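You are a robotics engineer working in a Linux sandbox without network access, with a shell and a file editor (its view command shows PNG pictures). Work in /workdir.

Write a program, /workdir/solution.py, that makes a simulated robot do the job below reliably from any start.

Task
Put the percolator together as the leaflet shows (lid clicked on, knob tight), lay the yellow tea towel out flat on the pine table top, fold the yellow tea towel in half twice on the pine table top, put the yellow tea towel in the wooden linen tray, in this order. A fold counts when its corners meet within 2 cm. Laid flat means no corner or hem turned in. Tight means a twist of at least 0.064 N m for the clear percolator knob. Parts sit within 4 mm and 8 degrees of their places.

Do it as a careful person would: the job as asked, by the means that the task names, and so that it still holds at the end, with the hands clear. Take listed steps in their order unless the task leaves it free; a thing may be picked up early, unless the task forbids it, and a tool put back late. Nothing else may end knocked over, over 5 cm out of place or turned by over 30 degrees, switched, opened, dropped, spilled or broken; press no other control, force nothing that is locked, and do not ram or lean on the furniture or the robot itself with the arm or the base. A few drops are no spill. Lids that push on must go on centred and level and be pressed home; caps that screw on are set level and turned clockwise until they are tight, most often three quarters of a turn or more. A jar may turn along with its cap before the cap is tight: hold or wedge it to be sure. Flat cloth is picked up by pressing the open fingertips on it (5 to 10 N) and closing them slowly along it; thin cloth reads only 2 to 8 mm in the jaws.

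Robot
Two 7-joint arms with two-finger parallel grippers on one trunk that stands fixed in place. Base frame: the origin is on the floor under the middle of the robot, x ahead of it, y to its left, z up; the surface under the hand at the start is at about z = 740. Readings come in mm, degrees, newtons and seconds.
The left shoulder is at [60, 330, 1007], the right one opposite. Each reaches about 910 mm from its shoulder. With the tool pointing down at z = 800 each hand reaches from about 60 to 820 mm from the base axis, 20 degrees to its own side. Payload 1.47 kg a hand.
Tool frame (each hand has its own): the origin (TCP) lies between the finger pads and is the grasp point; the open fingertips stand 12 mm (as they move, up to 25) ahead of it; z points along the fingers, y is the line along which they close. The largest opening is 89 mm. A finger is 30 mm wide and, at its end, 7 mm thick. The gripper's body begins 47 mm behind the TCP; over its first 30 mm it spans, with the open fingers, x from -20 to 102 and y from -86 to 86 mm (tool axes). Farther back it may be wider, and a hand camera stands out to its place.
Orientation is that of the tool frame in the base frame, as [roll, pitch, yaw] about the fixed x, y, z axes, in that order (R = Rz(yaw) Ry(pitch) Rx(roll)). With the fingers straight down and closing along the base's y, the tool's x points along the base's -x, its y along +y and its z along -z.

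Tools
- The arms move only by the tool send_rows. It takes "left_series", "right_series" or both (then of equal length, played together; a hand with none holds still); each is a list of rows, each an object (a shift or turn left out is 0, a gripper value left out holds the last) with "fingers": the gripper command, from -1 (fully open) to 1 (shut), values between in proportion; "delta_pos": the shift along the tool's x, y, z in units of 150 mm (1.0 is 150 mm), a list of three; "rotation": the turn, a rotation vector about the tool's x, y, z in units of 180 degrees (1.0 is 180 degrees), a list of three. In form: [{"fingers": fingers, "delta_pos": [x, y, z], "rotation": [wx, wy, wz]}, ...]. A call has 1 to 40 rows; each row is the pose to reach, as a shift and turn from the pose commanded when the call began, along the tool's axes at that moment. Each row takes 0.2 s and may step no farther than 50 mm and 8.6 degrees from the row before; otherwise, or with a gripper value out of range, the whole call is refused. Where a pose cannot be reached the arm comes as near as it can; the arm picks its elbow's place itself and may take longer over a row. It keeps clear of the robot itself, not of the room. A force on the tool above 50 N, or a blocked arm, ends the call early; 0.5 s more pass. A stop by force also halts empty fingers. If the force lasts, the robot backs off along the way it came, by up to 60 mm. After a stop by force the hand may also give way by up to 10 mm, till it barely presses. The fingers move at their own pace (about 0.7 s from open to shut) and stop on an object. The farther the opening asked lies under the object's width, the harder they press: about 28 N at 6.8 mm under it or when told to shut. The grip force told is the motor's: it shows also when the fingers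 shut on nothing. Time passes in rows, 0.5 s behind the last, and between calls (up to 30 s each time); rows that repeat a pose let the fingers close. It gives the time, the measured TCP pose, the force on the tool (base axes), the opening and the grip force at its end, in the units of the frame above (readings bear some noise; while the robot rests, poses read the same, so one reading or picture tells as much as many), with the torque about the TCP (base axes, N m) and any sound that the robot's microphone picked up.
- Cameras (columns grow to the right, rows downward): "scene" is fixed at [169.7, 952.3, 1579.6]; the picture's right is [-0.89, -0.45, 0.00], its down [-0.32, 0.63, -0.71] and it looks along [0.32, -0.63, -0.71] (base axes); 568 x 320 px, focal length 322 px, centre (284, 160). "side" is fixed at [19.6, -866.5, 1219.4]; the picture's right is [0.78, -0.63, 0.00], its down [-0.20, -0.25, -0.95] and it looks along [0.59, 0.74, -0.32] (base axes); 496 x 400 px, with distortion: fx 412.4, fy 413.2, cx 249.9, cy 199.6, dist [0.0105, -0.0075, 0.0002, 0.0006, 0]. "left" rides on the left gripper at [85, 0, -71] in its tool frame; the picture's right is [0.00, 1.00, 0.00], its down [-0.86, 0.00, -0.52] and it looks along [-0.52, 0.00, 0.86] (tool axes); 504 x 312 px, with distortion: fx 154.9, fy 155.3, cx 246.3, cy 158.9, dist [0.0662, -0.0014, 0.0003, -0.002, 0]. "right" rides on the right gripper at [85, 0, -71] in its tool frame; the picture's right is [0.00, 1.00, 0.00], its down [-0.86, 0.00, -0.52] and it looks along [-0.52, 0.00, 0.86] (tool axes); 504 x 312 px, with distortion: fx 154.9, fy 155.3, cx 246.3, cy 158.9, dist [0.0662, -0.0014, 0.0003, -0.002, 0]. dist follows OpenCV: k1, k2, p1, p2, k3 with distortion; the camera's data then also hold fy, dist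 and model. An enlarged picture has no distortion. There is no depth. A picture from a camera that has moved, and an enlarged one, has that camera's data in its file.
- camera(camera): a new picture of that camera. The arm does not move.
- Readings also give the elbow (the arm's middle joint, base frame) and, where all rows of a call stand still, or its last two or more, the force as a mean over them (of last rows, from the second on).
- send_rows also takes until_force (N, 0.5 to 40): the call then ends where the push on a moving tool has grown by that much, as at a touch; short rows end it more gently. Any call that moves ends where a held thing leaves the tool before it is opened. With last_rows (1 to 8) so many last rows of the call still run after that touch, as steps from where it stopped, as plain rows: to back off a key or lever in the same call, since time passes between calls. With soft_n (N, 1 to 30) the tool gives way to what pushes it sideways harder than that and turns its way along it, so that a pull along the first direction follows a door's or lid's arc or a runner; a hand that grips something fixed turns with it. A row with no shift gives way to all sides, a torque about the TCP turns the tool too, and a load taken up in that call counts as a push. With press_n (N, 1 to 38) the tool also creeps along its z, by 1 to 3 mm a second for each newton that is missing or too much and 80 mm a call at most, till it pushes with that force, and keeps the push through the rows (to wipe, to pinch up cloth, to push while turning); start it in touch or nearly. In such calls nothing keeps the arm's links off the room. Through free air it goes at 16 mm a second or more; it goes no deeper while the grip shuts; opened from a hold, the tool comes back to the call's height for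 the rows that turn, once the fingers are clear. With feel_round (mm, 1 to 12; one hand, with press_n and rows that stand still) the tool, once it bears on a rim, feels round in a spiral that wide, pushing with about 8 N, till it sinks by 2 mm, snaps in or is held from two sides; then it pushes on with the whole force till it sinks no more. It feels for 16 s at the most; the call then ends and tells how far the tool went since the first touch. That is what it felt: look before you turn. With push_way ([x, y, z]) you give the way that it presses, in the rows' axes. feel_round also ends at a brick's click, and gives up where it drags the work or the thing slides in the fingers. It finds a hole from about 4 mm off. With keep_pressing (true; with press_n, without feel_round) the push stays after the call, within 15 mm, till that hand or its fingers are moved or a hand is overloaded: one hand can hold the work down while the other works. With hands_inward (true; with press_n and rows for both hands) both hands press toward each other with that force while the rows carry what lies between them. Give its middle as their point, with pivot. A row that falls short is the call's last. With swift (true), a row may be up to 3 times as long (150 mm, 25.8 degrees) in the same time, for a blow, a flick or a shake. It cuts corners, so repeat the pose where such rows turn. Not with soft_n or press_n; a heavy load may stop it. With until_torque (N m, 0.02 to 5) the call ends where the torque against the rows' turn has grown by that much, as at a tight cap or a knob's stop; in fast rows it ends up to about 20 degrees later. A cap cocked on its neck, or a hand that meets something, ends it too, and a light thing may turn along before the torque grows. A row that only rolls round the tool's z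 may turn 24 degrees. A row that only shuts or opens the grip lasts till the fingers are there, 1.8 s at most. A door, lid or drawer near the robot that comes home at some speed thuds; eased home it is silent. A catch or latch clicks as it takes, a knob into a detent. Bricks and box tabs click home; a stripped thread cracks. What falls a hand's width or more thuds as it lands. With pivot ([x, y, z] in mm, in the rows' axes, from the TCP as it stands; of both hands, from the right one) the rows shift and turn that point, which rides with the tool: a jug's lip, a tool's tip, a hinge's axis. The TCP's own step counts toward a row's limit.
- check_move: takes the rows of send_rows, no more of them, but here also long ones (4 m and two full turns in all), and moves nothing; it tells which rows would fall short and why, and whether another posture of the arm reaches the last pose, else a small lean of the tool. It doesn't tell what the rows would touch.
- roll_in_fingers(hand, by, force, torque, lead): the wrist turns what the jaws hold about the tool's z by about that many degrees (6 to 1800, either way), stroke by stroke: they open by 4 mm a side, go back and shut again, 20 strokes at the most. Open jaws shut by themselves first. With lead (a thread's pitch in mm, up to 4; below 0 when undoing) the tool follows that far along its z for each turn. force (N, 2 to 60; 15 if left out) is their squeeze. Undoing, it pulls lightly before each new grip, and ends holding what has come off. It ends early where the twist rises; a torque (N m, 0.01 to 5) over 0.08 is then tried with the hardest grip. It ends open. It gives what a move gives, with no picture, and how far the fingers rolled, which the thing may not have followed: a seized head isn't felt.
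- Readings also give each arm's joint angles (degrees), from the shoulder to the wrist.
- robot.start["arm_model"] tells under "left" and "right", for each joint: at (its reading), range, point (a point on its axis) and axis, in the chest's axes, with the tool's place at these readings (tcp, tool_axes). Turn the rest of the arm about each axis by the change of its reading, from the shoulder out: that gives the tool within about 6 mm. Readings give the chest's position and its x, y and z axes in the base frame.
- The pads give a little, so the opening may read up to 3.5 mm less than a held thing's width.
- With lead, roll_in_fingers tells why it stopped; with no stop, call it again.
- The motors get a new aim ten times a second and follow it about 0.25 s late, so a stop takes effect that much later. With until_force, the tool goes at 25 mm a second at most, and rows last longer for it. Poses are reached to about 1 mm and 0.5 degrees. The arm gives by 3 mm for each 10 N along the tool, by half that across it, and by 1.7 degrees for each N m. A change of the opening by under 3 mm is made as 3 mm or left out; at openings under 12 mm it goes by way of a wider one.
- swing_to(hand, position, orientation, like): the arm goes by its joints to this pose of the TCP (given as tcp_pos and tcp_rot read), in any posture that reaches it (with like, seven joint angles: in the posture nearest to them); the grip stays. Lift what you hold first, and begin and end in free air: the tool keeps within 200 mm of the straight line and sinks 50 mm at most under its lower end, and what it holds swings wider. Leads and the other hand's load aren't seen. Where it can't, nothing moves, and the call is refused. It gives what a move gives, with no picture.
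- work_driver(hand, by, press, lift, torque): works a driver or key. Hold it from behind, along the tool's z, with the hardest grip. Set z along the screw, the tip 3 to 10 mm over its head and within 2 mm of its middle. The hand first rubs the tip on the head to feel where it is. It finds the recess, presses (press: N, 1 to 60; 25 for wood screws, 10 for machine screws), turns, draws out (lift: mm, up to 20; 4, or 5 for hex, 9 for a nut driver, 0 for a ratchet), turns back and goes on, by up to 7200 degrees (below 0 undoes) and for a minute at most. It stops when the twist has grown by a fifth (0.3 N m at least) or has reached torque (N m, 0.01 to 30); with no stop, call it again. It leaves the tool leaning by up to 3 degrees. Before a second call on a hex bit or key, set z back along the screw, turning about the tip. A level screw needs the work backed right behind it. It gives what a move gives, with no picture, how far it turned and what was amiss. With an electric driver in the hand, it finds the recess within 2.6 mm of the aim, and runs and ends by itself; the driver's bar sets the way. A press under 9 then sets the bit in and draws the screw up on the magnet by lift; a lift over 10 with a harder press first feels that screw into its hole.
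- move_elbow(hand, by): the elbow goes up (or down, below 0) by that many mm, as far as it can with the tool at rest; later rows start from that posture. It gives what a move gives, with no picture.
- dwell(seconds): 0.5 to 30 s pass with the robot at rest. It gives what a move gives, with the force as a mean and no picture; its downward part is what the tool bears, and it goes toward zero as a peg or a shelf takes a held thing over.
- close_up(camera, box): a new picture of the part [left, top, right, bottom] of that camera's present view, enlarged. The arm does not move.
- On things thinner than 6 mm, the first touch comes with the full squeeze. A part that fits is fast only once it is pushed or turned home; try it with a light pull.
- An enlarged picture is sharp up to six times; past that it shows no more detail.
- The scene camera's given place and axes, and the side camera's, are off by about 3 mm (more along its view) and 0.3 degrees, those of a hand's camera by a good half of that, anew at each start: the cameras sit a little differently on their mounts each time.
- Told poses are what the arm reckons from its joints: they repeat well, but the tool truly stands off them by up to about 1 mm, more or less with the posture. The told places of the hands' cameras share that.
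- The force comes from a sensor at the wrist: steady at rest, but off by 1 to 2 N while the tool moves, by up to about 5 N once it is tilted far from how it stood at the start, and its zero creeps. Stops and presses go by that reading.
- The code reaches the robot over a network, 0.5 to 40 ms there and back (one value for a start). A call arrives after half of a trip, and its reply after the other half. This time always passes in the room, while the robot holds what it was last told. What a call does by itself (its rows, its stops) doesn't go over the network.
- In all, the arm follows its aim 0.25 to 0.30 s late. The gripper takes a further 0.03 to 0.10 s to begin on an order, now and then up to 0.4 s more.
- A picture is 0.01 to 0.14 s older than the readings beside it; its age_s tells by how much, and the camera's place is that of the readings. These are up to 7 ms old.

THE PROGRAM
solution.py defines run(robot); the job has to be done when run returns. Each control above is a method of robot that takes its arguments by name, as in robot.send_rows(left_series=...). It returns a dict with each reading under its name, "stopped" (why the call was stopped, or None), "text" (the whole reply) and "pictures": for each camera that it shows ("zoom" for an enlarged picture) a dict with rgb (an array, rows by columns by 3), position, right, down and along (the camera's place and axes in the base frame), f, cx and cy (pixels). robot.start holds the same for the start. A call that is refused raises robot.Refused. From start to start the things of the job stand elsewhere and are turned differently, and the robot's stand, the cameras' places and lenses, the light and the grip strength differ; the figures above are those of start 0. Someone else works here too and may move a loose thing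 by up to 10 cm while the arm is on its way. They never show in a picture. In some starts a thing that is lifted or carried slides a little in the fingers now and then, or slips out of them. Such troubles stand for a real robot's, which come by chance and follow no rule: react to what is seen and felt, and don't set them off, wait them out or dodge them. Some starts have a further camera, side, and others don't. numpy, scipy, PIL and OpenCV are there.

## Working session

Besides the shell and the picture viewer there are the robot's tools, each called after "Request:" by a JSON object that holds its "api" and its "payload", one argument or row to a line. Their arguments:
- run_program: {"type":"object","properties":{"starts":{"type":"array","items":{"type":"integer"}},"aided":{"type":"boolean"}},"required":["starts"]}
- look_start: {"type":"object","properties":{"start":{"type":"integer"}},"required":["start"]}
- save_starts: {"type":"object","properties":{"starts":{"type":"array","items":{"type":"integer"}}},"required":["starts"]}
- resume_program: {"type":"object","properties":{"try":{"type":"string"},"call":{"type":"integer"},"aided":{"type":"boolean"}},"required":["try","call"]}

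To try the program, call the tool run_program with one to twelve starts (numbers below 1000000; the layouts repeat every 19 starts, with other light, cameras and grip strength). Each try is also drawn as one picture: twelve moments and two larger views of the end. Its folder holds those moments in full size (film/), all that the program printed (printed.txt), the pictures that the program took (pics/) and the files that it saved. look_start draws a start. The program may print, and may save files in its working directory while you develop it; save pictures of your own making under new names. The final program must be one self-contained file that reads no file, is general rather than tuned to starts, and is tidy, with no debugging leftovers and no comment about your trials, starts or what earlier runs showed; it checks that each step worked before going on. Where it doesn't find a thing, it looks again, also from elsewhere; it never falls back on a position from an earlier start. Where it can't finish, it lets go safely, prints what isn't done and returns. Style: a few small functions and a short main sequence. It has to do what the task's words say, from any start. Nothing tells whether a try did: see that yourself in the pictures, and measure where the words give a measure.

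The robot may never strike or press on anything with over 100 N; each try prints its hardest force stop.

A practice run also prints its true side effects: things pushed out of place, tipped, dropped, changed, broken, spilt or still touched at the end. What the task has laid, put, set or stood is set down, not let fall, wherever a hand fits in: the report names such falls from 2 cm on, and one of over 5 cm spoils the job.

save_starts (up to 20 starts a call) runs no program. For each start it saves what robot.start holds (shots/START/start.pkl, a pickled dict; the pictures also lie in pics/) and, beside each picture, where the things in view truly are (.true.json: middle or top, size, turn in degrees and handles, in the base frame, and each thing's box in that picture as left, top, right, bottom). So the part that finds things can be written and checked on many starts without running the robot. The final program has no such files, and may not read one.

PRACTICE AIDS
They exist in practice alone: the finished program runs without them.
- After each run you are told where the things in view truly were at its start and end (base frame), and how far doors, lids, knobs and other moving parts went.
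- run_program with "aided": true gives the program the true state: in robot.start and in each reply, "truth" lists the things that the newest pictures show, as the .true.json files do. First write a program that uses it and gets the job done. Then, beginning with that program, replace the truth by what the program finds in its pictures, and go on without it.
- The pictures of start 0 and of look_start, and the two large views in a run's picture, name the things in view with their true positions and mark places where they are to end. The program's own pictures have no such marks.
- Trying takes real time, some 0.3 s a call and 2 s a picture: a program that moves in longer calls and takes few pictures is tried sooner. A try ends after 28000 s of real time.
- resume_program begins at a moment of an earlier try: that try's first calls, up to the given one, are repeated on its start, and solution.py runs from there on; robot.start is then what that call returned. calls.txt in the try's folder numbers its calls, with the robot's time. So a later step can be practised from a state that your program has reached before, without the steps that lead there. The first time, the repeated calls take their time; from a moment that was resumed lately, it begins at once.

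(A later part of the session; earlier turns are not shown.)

```bash
cd /workdir; ls dev; wc -l dev/p*.py; for d in runs/092_start*; do echo == $d; grep -E "RISE|hem|lay" $d/log.txt | head -40; done
```

```text
< truncated lines 88-221 >
...4
[  490] LOOK14  area 1.014 hems [1.18, 1.11]
[  500] RISE 11.0 True
[  558] P lay      <532> 592,227,746   590,-212,745  290,-211,741  292,224,749   | l 591,213,770 g2.4 F-0 T-0.06,0.02 r 591,-198,770 g2.4 F-1 T-0.08,0.04
[  575] LOOK18  area 1.022 hems [1.17, 1.14]
[  588] RISE 17.0 True
== runs/092_start78
[  104] LOOK1  area 0.212 hems []
[  200] LOOK2  area 0.389 hems [-0.7]
[  305] LOOK3  area 0.311 hems [0.81, 0.8, 0.41]
[  382] P lay      <435> 396,6,741     462,-413,765  474,-412,741  510,19,741    | l 573,21,770 g1.8 F0 T0.03,0.01 r 575,-389,773 g3.1 F3 T0.08,-0.01
[  401] LOOK6  area 0.531 hems [1.08, -0.25]
[  439] LOOK7  area 0.523 hems [1.08, 0.83, -0.22]
[  509] P lay      <422> 574,38,756    549,-382,775  582,-384,753  318,-93,764   | l 573,18,770 g2.8 F1 T0.01,-0.01 r 575,-339,772 g2.4 F1 T-0.02,-0.01
[  525] LOOK10  area 0.62 hems [0.65]
[  619] LOOK11  area 0.522 hems [0.2, 0.18, -0.56]
[  743] LOOK12  area 0.523 hems [1.0, -0.61]
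[  810] P lay      <408> 411,-107,742  294,-342,759  574,-426,747  541,-20,762   | l 576,-45,776 g3.1 F9 T0.07,0.07 r 573,-412,771 g2.4 F0 T0.02,-0.05
[  837] LOOK15  area 0.679 hems [-0.97]
[  939] LOOK16  area 0.391 hems []
[ 1071] LOOK17  area 0.596 hems [0.74, 0.67, 0.54]
[ 1133] P lay      <527> 332,46,751    269,-368,760  579,-419,757  546,-21,759   | l 574,-65,771 g2.4 F3 T0.10,-0.01 r 574,-318,771 g2.8 F1 T0.02,-0.08
[ 1150] LOOK20  area 0.912 hems [1.15, 0.92]
== runs/092_start79
[   75] LOOK1  area 0.209 hems []
[  148] LOOK2  area 0.387 hems []
[  239] LOOK3  area 0.595 hems [1.09, 0.54]
[  309] P lay      <525> 592,-313,747  576,101,742   311,131,741   292,-302,745  | l 594,92,772 g2.8 F1 T0.07,0.05 r 591,-296,770 g2.3 F-0 T0.04,-0.05
[  327] LOOK6  area 0.997 hems [1.15]
[  337] RISE 11.0 False
[  393] P lay      <526> 288,-314,741  301,121,741   594,114,748   591,-309,752  | l 594,100,772 g2.3 F2 T0.01,0.10 r 590,-306,770 g2.3 F-0 T0.04,-0.05
[  409] LOOK10  area 1.008 hems [1.18, 1.14]
[  419] RISE 9.0 True
[  477] P lay      <530> 592,-321,747  591,100,753   290,114,741   292,-315,741  | l 591,102,770 g2.3 F0 T0.03,0.08 r 591,-306,770 g2.3 F-0 T0.06,-0.07
[  493] LOOK14  area 1.015 hems [1.17, 1.16]
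[  503] RISE 12.0 True
[  564] P lay      <534> 299,-331,741  293,102,741   593,115,747   592,-301,759  | l 593,101,770 g2.3 F0 T0.04,0.05 r 591,-303,772 g2.3 F2 T0.04,0.00
[  583] LOOK18  area 1.009 hems [1.18, 1.12]
[  594] RISE 10.0 True
== runs/092_start80
[   72] LOOK1  area 0.197 hems []
[  150] LOOK2  area 0.223 hems []
[  253] LOOK3  area 0.47 hems [0.74, 0.53, 0.3]
[  338] P lay      <355> 500,-288,745  559,49,744    324,20,741    484,-186,776  | l 598,-9,773 g1.9 F-0 T-0.18,0.91 r 585,-196,770 g3.2 F6 T0.34,-0.85
[  360] LOOK6  area 0.437 hems [0.14, -0.09, -0.62]
[  395] LOOK7  area 0.43 hems [0.14, 0.04, -0.69]
[  457] LOOK8  area 0.421 hems []
[  560] LOOK9  area 0.516 hems [1.03, 0.09]
[  620] P lay      <496> 344,78,748    293,-310,743  593,-351,747  544,64,748    | l 592,-32,770 g11.1 F0 T0.00,0.02 r 591,-332,770 g2.4 F-0 T0.00,0.03
[  639] LOOK12  area 0.825 hems [0.85]
[  703] P lay      <522> 589,113,759   589,-305,747  287,-282,741  330,148,750   | l 592,98,770 g2.4 F-0 T0.02,0.00 r 590,-288,769 g2.4 F-0 T-0.02,0.01
[  719] LOOK15  area 0.986 hems [1.16]
[  731] RISE 1.0 True
[  796] P lay      <526> 290,120,746   295,-313,751  594,-309,749  591,113,761   | l 591,112,770 g2.7 F0 T-0.05,0.00 r 593,-296,771 g2.4 F0 T0.06,0.04
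[  817] LOOK19  area 1.001 hems [1.16, 1.15]
[  830] RISE 9.0 True
[  902] P lay      <542> 297,142,746   273,-291,751  592,-312,761  594,112,751   | l 593,110,773 g2.4 F4 T-0.03,0.07 r 591,-298,770 g1.6 F-0 T0.04,0.01
[  924] LOOK23  area 1.004 hems [1.16, 1.13]
[  935] RISE 1.0 True
[ 1005] P lay      <512> 590,113,759   590,-297,760  288,-300,741  322,130,753   | l 590,105,769 g2.4 F0 T-0.02,-0.01 r 590,-297,770 g2.7 F0 T0.05,-0.05
[ 1026] LOOK27  area 0.989 hems [1.16, 1.1]
[ 1037] RISE 1.0 True
== runs/092_start81
[   85] LOOK1  area 0.198 hems []
[  145] LOOK2  area 0.537 hems []
[  228] LOOK3  area 0.563 hems [0.99, 0.67]
[  292] P lay      <526> 573,-233,745  526,198,743   344,240,741   274,-187,742  | l 571,130,774 g2.9 F5 T0.00,0.00 r 570,-217,770 g2.6 F0 T-0.01,0.07
[  312] LOOK6  area 0.861 hems [1.17, 0.74]
[  371] P lay      <535> 267,-208,741  271,228,741   571,232,747   570,-206,749  | l 570,219,771 g2.6 F-1 T-0.03,-0.06 r 569,-190,770 g2.6 F0 T-0.02,0.04
[  386] LOOK9  area 1.011 hems [1.14, 1.11]
[  396] RISE 11.0 True
[  455] P lay      <535> 572,-210,747  570,224,747   267,230,741   271,-207,741  | l 570,218,770 g2.6 F-1 T-0.06,0.01 r 571,-192,771 g2.6 F0 T0.00,0.08
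[  471] LOOK13  area 1.015 hems [1.13, 1.11]
[  480] RISE 14.0 True
[  534] P lay      <537> 267,-212,741  269,223,741   570,231,746   570,-205,747  | l 570,220,770 g2.6 F-1 T-0.07,-0.01 r 569,-190,770 g2.6 F0 T-0.02,0.07
[  552] LOOK17  area 1.014 hems [1.15, 1.08]
[  563] RISE 13.0 True
[  621] P lay      <537> 572,-205,747  571,229,747   269,238,741   270,-199,741  | l 569,215,770 g2.6 F-1 T-0.07,-0.03 r 570,-187,770 g2.6 F0 T0.01,0.09
[  638] LOOK21  area 1.016 hems [1.15, 1.13]
[  650] RISE 14.0 True
== runs/092_start82
[   99] LOOK1  area 0.204 hems []
[  169] LOOK2  area 0.335 hems []
[  269] LOOK3  area 0.582 hems [1.03, 0.26, -0.45]
[  339] P lay      <409> 563,-381,747  526,24,741    390,-117,746  279,-302,751  | l 560,-34,770 g3.2 F1 T-0.03,-0.04 r 561,-364,772 g2.4 F0 T0.03,-0.02
[  359] LOOK6  area 0.612 hems [0.73, -0.13, -0.28]
[  420] LOOK7  area 0.428 hems []
[  499] LOOK8  area 0.561 hems [1.03, 0.96, 0.25]
[  564] P lay      <525> 276,-378,741  266,49,741    560,63,747    524,-329,751  | l 560,50,770 g2.4 F-0 T-0.07,0.02 r 560,-276,770 g2.4 F0 T0.01,-0.03
[  582] LOOK11  area 0.895 hems [1.15, 0.95, 0.72]
[  618] LOOK12  area 1.001 hems [1.13, 1.1]
[  628] RISE 19.0 True
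[  687] P lay      <532> 560,-360,747  560,74,764    249,71,741    262,-362,748  | l 560,73,772 g2.4 F4 T-0.10,0.05 r 561,-342,771 g2.4 F0 T-0.01,-0.06
[  708] LOOK16  area 1.008 hems [1.17, 1.11]
[  719] RISE 16.0 True
[  776] P lay      <536> 260,-365,741  259,73,741    560,79,747    559,-341,762  | l 560,67,771 g2.4 F0 T-0.09,0.01 r 559,-340,770 g2.4 F-0 T-0.01,-0.09
[  794] LOOK20  area 1.008 hems [1.14, 1.12]
[  806] RISE 4.0 True
[  880] P lay      <532> 559,-356,747  559,75,752    255,81,741    261,-351,752  | l 559,69,769 g2.4 F0 T-0.12,-0.06 r 559,-340,770 g2.4 F-0 T0.00,-0.05
[  901] LOOK24  area 1.01 hems [1.16, 1.15]
[  912] RISE 13.0 True
== runs/092_start83
[   97] LOOK1  area 0.209 hems []
[  154] LOOK2  area 0.397 hems []
[  249] LOOK3  area 0.589 hems [1.15, 0.97, 0.5]
[  317] P lay      <531> 575,-382,749  552,54,743    294,69,741    274,-365,750  | l 572,0,770 g2.4 F-0 T0.01,0.03 r 574,-365,771 g2.4 F-0 T0.00,-0.01
[  335] LOOK6  area 0.905 hems [1.16, 0.88]
[  399] P lay      <533> 272,-355,741  271,81,742    575,83,746    574,-350,750  | l 574,69,771 g2.4 F-0 T-0.02,-0.01 r 574,-340,770 g2.4 F0 T0.06,0.02
[  414] LOOK9  area 1.008 hems [1.17, 1.11]
[  424] RISE 11.0 True
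[  481] P lay      <531> 573,-355,746  573,81,746    269,80,741    275,-356,744  | l 572,68,769 g2.4 F-0 T-0.04,0.04 r 573,-337,769 g2.4 F0 T0.11,0.00
[  497] LOOK13  area 1.01 hems [1.13, 1.12]
[  507] RISE 13.0 True
[  562] P lay      <545> 574,-356,760  574,85,761    255,86,741    256,-350,744  | l 574,71,770 g1.9 F0 T0.00,0.05 r 574,-343,771 g1.9 F-0 T0.10,-0.02
[  578] LOOK17  area 1.012 hems [1.14, 1.14]
[  588] RISE 3.0 True
[  647] P lay      <544> 574,-350,757  576,81,764    257,92,741    256,-345,744  | l 575,72,771 g1.9 F1 T0.03,0.05 r 573,-340,771 g1.9 F-0 T0.07,-0.02
[  664] LOOK21  area 0.999 hems [1.13, 1.12]
[  675] RISE 4.0 True
== runs/092_start84
[   99] LOOK1  area 0.239 hems []
[  160] LOOK2  area 0.383 hems [-0.87, -0.96]
[  250] LOOK3  area 0.559 hems [1.0, 0.86, 0.82]
[  330] P lay      <401> 518,16,743    267,59,741    564,101,747   523,-250,753  | l 564,89,771 g2.4 F-0 T0.03,0.02 r 566,-214,774 g4.0 F6 T-0.07,0.05
[  351] LOOK6  area 0.461 hems [0.59, 0.48, -0.78]
[  414] LOOK7  area 0.389 hems [-0.77, -0.89]
[  504] LOOK8  area 0.573 hems [0.96, 0.96, 0.96]
[  573] P lay      <366> 564,96,747    476,-259,741  474,26,748    275,10,741    | l 563,82,771 g2.4 F-0 T-0.04,0.08 r 562,-190,770 g2.4 F0 T-0.02,-0.09
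[  591] LOOK11  area 0.404 hems [0.19, -0.12, -0.87]
[  660] LOOK12  area 0.58 hems [0.97]
[  750] LOOK13  area 0.549 hems [1.0, 0.93, 0.71]
[  821] P lay      <533> 564,-321,751  511,51,742    324,155,741   249,-267,741  | l 566,21,772 g2.9 F3 T-0.03,0.09 r 563,-313,770 g1.9 F0 T0.02,-0.07
[  841] LOOK16  area 0.873 hems [1.16, 0.56, 0.55]
[  916] P lay      <532> 265,-317,750  264,115,741   563,124,747   562,-316,747  | l 562,113,770 g2.4 F0 T0.02,0.02 r 562,-296,769 g2.4 F0 T0.03,-0.09
[  933] LOOK19  area 1.014 hems [1.12, 1.07]
[  945] RISE 14.0 True
[ 1010] P lay      <529> 565,-307,755  564,120,748   266,129,741   261,-310,741  | l 564,104,770 g2.9 F-0 T-0.01,-0.02 r 564,-291,770 g2.4 F1 T0.01,-0.09
[ 1027] LOOK23  area 1.015 hems [1.16, 1.14]
[ 1038] RISE 0.0 True
[ 1093] P lay      <533> 565,-311,747  564,114,768   256,115,741   261,-324,741  | l 563,106,773 g1.9 F4 T0.03,0.03 r 564,-292,771 g2.4 F0 T-0.02,-0.12
[ 1111] LOOK27  area 1.006 hems [1.15, 1.14]
== runs/092_start85
[   97] LOOK1  area 0.208 hems []
[  211] LOOK2  area 0.188 hems []
[  260] LOOK3  area 0.181 hems []
[  336] LOOK4  area 0.373 hems []
[  440] LOOK5  area 0.546 hems [0.87, 0.51]
[  515] P lay      <425> 520,35,774    542,-323,746  273,-310,745  390,-19,741   | l 556,-11,775 g5.1 F7 T0.02,0.08 r 554,-319,771 g2.7 F1 T-0.04,-0.03
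[  534] LOOK8  area 0.65 hems [0.74, -0.69, -0.88]
[  577] LOOK9  area 0.653 hems [0.66, -0.67, -0.92]
[  671] P lay      <435> 499,54,741    552,-337,759  298,-332,743  418,-26,756   | l 554,-21,772 g2.3 F4 T0.03,0.06 r 554,-290,770 g2.7 F0 T-0.05,0.01
[  692] LOOK12  area 0.622 hems [0.87, 0.47, 0.13]
[  773] LOOK13  area 0.524 hems []
[  916] LOOK14  area 0.427 hems [0.63, 0.34, -0.02]
[  993] P lay      <435> 552,68,746    548,-308,747  320,-246,747  255,13,741    | l 553,52,769 g2.3 F0 T0.01,0.01 r 552,-242,771 g3.9 F2 T-0.08,0.03
[ 1015] LOOK17  area 0.687 hems [0.52, -0.63, -0.74]
[ 1075] LOOK18  area 0.437 hems []
[ 1156] LOOK19  area 0.57 hems [1.0, 0.62]
[ 1221] P lay      <445> 554,-350,760  517,39,779    311,-10,762   283,-339,756  | l 553,-10,772 g2.7 F4 T0.02,0.05 r 553,-335,771 g2.0 F3 T-0.02,0.02
== runs/092_start88
[   95] LOOK1  area 0.212 hems []
[  172] LOOK2  area 0.408 hems []
[  277] LOOK3  area 0.526 hems [1.03, 0.97, 0.52]
[  347] P lay      <524> 574,-324,746  535,111,743   350,150,741   275,-275,741  | l 574,26,770 g2.0 F1 T-0.09,0.07 r 572,-306,770 g2.4 F1 T0.02,0.00
[  365] LOOK6  area 0.855 hems [1.16, 0.85]
[  426] P lay      <534> 275,-295,741  276,143,741   572,149,747   573,-288,747  | l 573,133,770 g2.4 F0 T-0.09,0.05 r 573,-271,771 g2.4 F2 T-0.10,0.00
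[  442] LOOK9  area 1.002 hems [1.17, 1.1]
[  452] RISE 15.0 True
[  513] P lay      <537> 574,-289,746  571,146,745   271,154,741   271,-285,741  | l 571,134,769 g2.4 F1 T-0.05,0.00 r 574,-274,770 g2.4 F0 T-0.02,0.04
[  530] LOOK13  area 1.011 hems [1.16, 1.14]
[  540] RISE 14.0 True
[  602] P lay      <536> 277,-299,741  272,137,741   574,147,747   575,-289,748  | l 574,132,771 g2.4 F-0 T-0.09,-0.03 r 574,-275,771 g2.4 F1 T-0.09,0.01
[  621] LOOK17  area 1.012 hems [1.17, 1.09]
[  632] RISE 15.0 True
[  691] P lay      <534> 573,-288,746  573,144,745   269,151,741   271,-288,741  | l 573,132,770 g2.4 F-0 T-0.13,0.01 r 573,-272,770 g2.4 F0 T-0.07,0.00
[  711] LOOK21  area 1.012 hems [1.17, 1.16]
[  723] RISE 14.0 True
== runs/092_start90
[   91] LOOK1  area 0.223 hems []
[  154] LOOK2  area 0.43 hems []
[  247] LOOK3  area 0.513 hems [0.85, -0.83]
[  319] P lay      <414> 541,-214,747  501,146,752   277,70,743    241,-176,741  | l 539,88,772 g2.9 F4 T0.03,0.12 r 538,-194,770 g2.3 F-0 T-0.05,0.05
[  341] LOOK6  area 0.723 hems [0.67, 0.64, -0.56]
[  406] P lay      <431> 537,-202,771  530,168,764   300,78,743    241,-151,742  | l 538,113,772 g5.9 F3 T0.04,0.07 r 539,-191,771 g2.0 F0 T-0.02,0.05
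[  427] LOOK9  area 0.76 hems []
[  480] LOOK10  area 0.557 hems []
[  561] LOOK11  area 0.584 hems [1.02, 0.79, 0.73]
[  628] P lay      <437> 286,-122,744  244,168,741   540,210,759   489,-193,769  | l 538,203,771 g2.0 F-0 T-0.04,0.02 r 538,-113,771 g2.9 F1 T-0.07,0.01
[  649] LOOK14  area 0.778 hems [1.0, 0.63]
[  713] P lay      <418> 530,-119,779  537,179,744   236,176,747   360,-133,741  | l 536,175,769 g2.3 F-1 T-0.07,0.08 r 539,-163,771 g4.0 F1 T0.01,0.04
[  730] LOOK17  area 0.822 hems [-0.99]
[  799] LOOK18  area 0.666 hems []
[  909] LOOK19  area 0.498 hems [0.81, 0.43, 0.08]
[ 1001] P lay      <473> 294,179,743   262,-245,752  562,-152,759  510,158,759   | l 540,112,772 g2.9 F2 T0.03,0.16 r 538,-149,771 g2.3 F0 T-0.05,0.06
[ 1019] LOOK22  area 0.808 hems [1.07, 0.85]
[ 1074] P lay      <536> 540,219,753   503,-171,759  271,-244,741  244,189,752   | l 538,204,770 g2.3 F-0 T0.04,0.11 r 538,-143,774 g2.3 F11 T-0.09,0.19
[ 1095] LOOK25  area 0.91 hems [1.16, 0.87]
== runs/092_start91
[   77] LOOK1  area 0.223 hems []
[  135] LOOK2  area 0.524 hems []
[  224] LOOK3  area 0.561 hems [1.02, 0.7]
[  287] P lay      <375> 592,-411,746  518,-44,761   401,-157,746  302,-327,748  | l 591,-94,771 g3.7 F2 T-0.04,0.03 r 591,-395,770 g2.5 F-0 T0.01,-0.05
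[  309] LOOK6  area 0.575 hems [0.54, 0.48, -0.07]
[  379] LOOK7  area 0.348 hems []
[  481] LOOK8  area 0.523 hems [0.96, 0.65, 0.05]
[  542] P lay      <488> 302,-379,741  327,55,741    593,13,755    546,-343,743  | l 593,14,771 g2.5 F0 T0.03,0.01 r 591,-282,770 g2.5 F-0 T0.00,0.02
[  558] LOOK11  area 0.894 hems [1.16, 0.33]
[  615] LOOK12  area 0.986 hems [1.17, 0.81]
[  675] P lay      <525> 590,-374,746  592,64,746    294,59,752    290,-366,745  | l 592,47,769 g2.5 F0 T0.06,-0.02 r 590,-359,770 g2.5 F-0 T-0.08,0.01
[  692] LOOK15  area 1.021 hems [1.16, 1.11]
[  704] RISE 10.0 True
[  763] P lay      <525> 287,-371,741  313,66,741    593,54,770    590,-354,763  | l 593,43,771 g2.8 F0 T0.03,0.00 r 590,-356,770 g2.5 F-0 T-0.09,0.00
[  780] LOOK19  area 0.895 hems [1.16, 0.09]
[  850] P lay      <531> 593,-376,747  594,63,747    294,63,743    295,-363,753  | l 593,50,771 g2.5 F-0 T0.03,-0.01 r 592,-361,771 g2.5 F-0 T-0.04,0.08
[  870] LOOK22  area 1.021 hems [1.17, 1.13]
[  884] RISE 9.0 True
[  950] P lay      <516> 288,-363,741  315,74,741    593,53,746    591,-353,765  | l 593,44,771 g2.8 F0 T0.04,0.01 r 591,-355,771 g2.5 F-1 T-0.08,0.04
[  969] LOOK26  area 0.982 hems [1.16, 0.81]
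[  980] RISE 0.0 False
[ 1046] P lay      <532> 593,-373,748  592,62,747    289,64,741    294,-364,753  | l 592,47,770 g2.5 F-0 T0.01,0.00 r 593,-359,771 g2.5 F-1 T-0.16,0.12
[ 1063] LOOK30  area 1.023 hems [1.15, 1.1]
```

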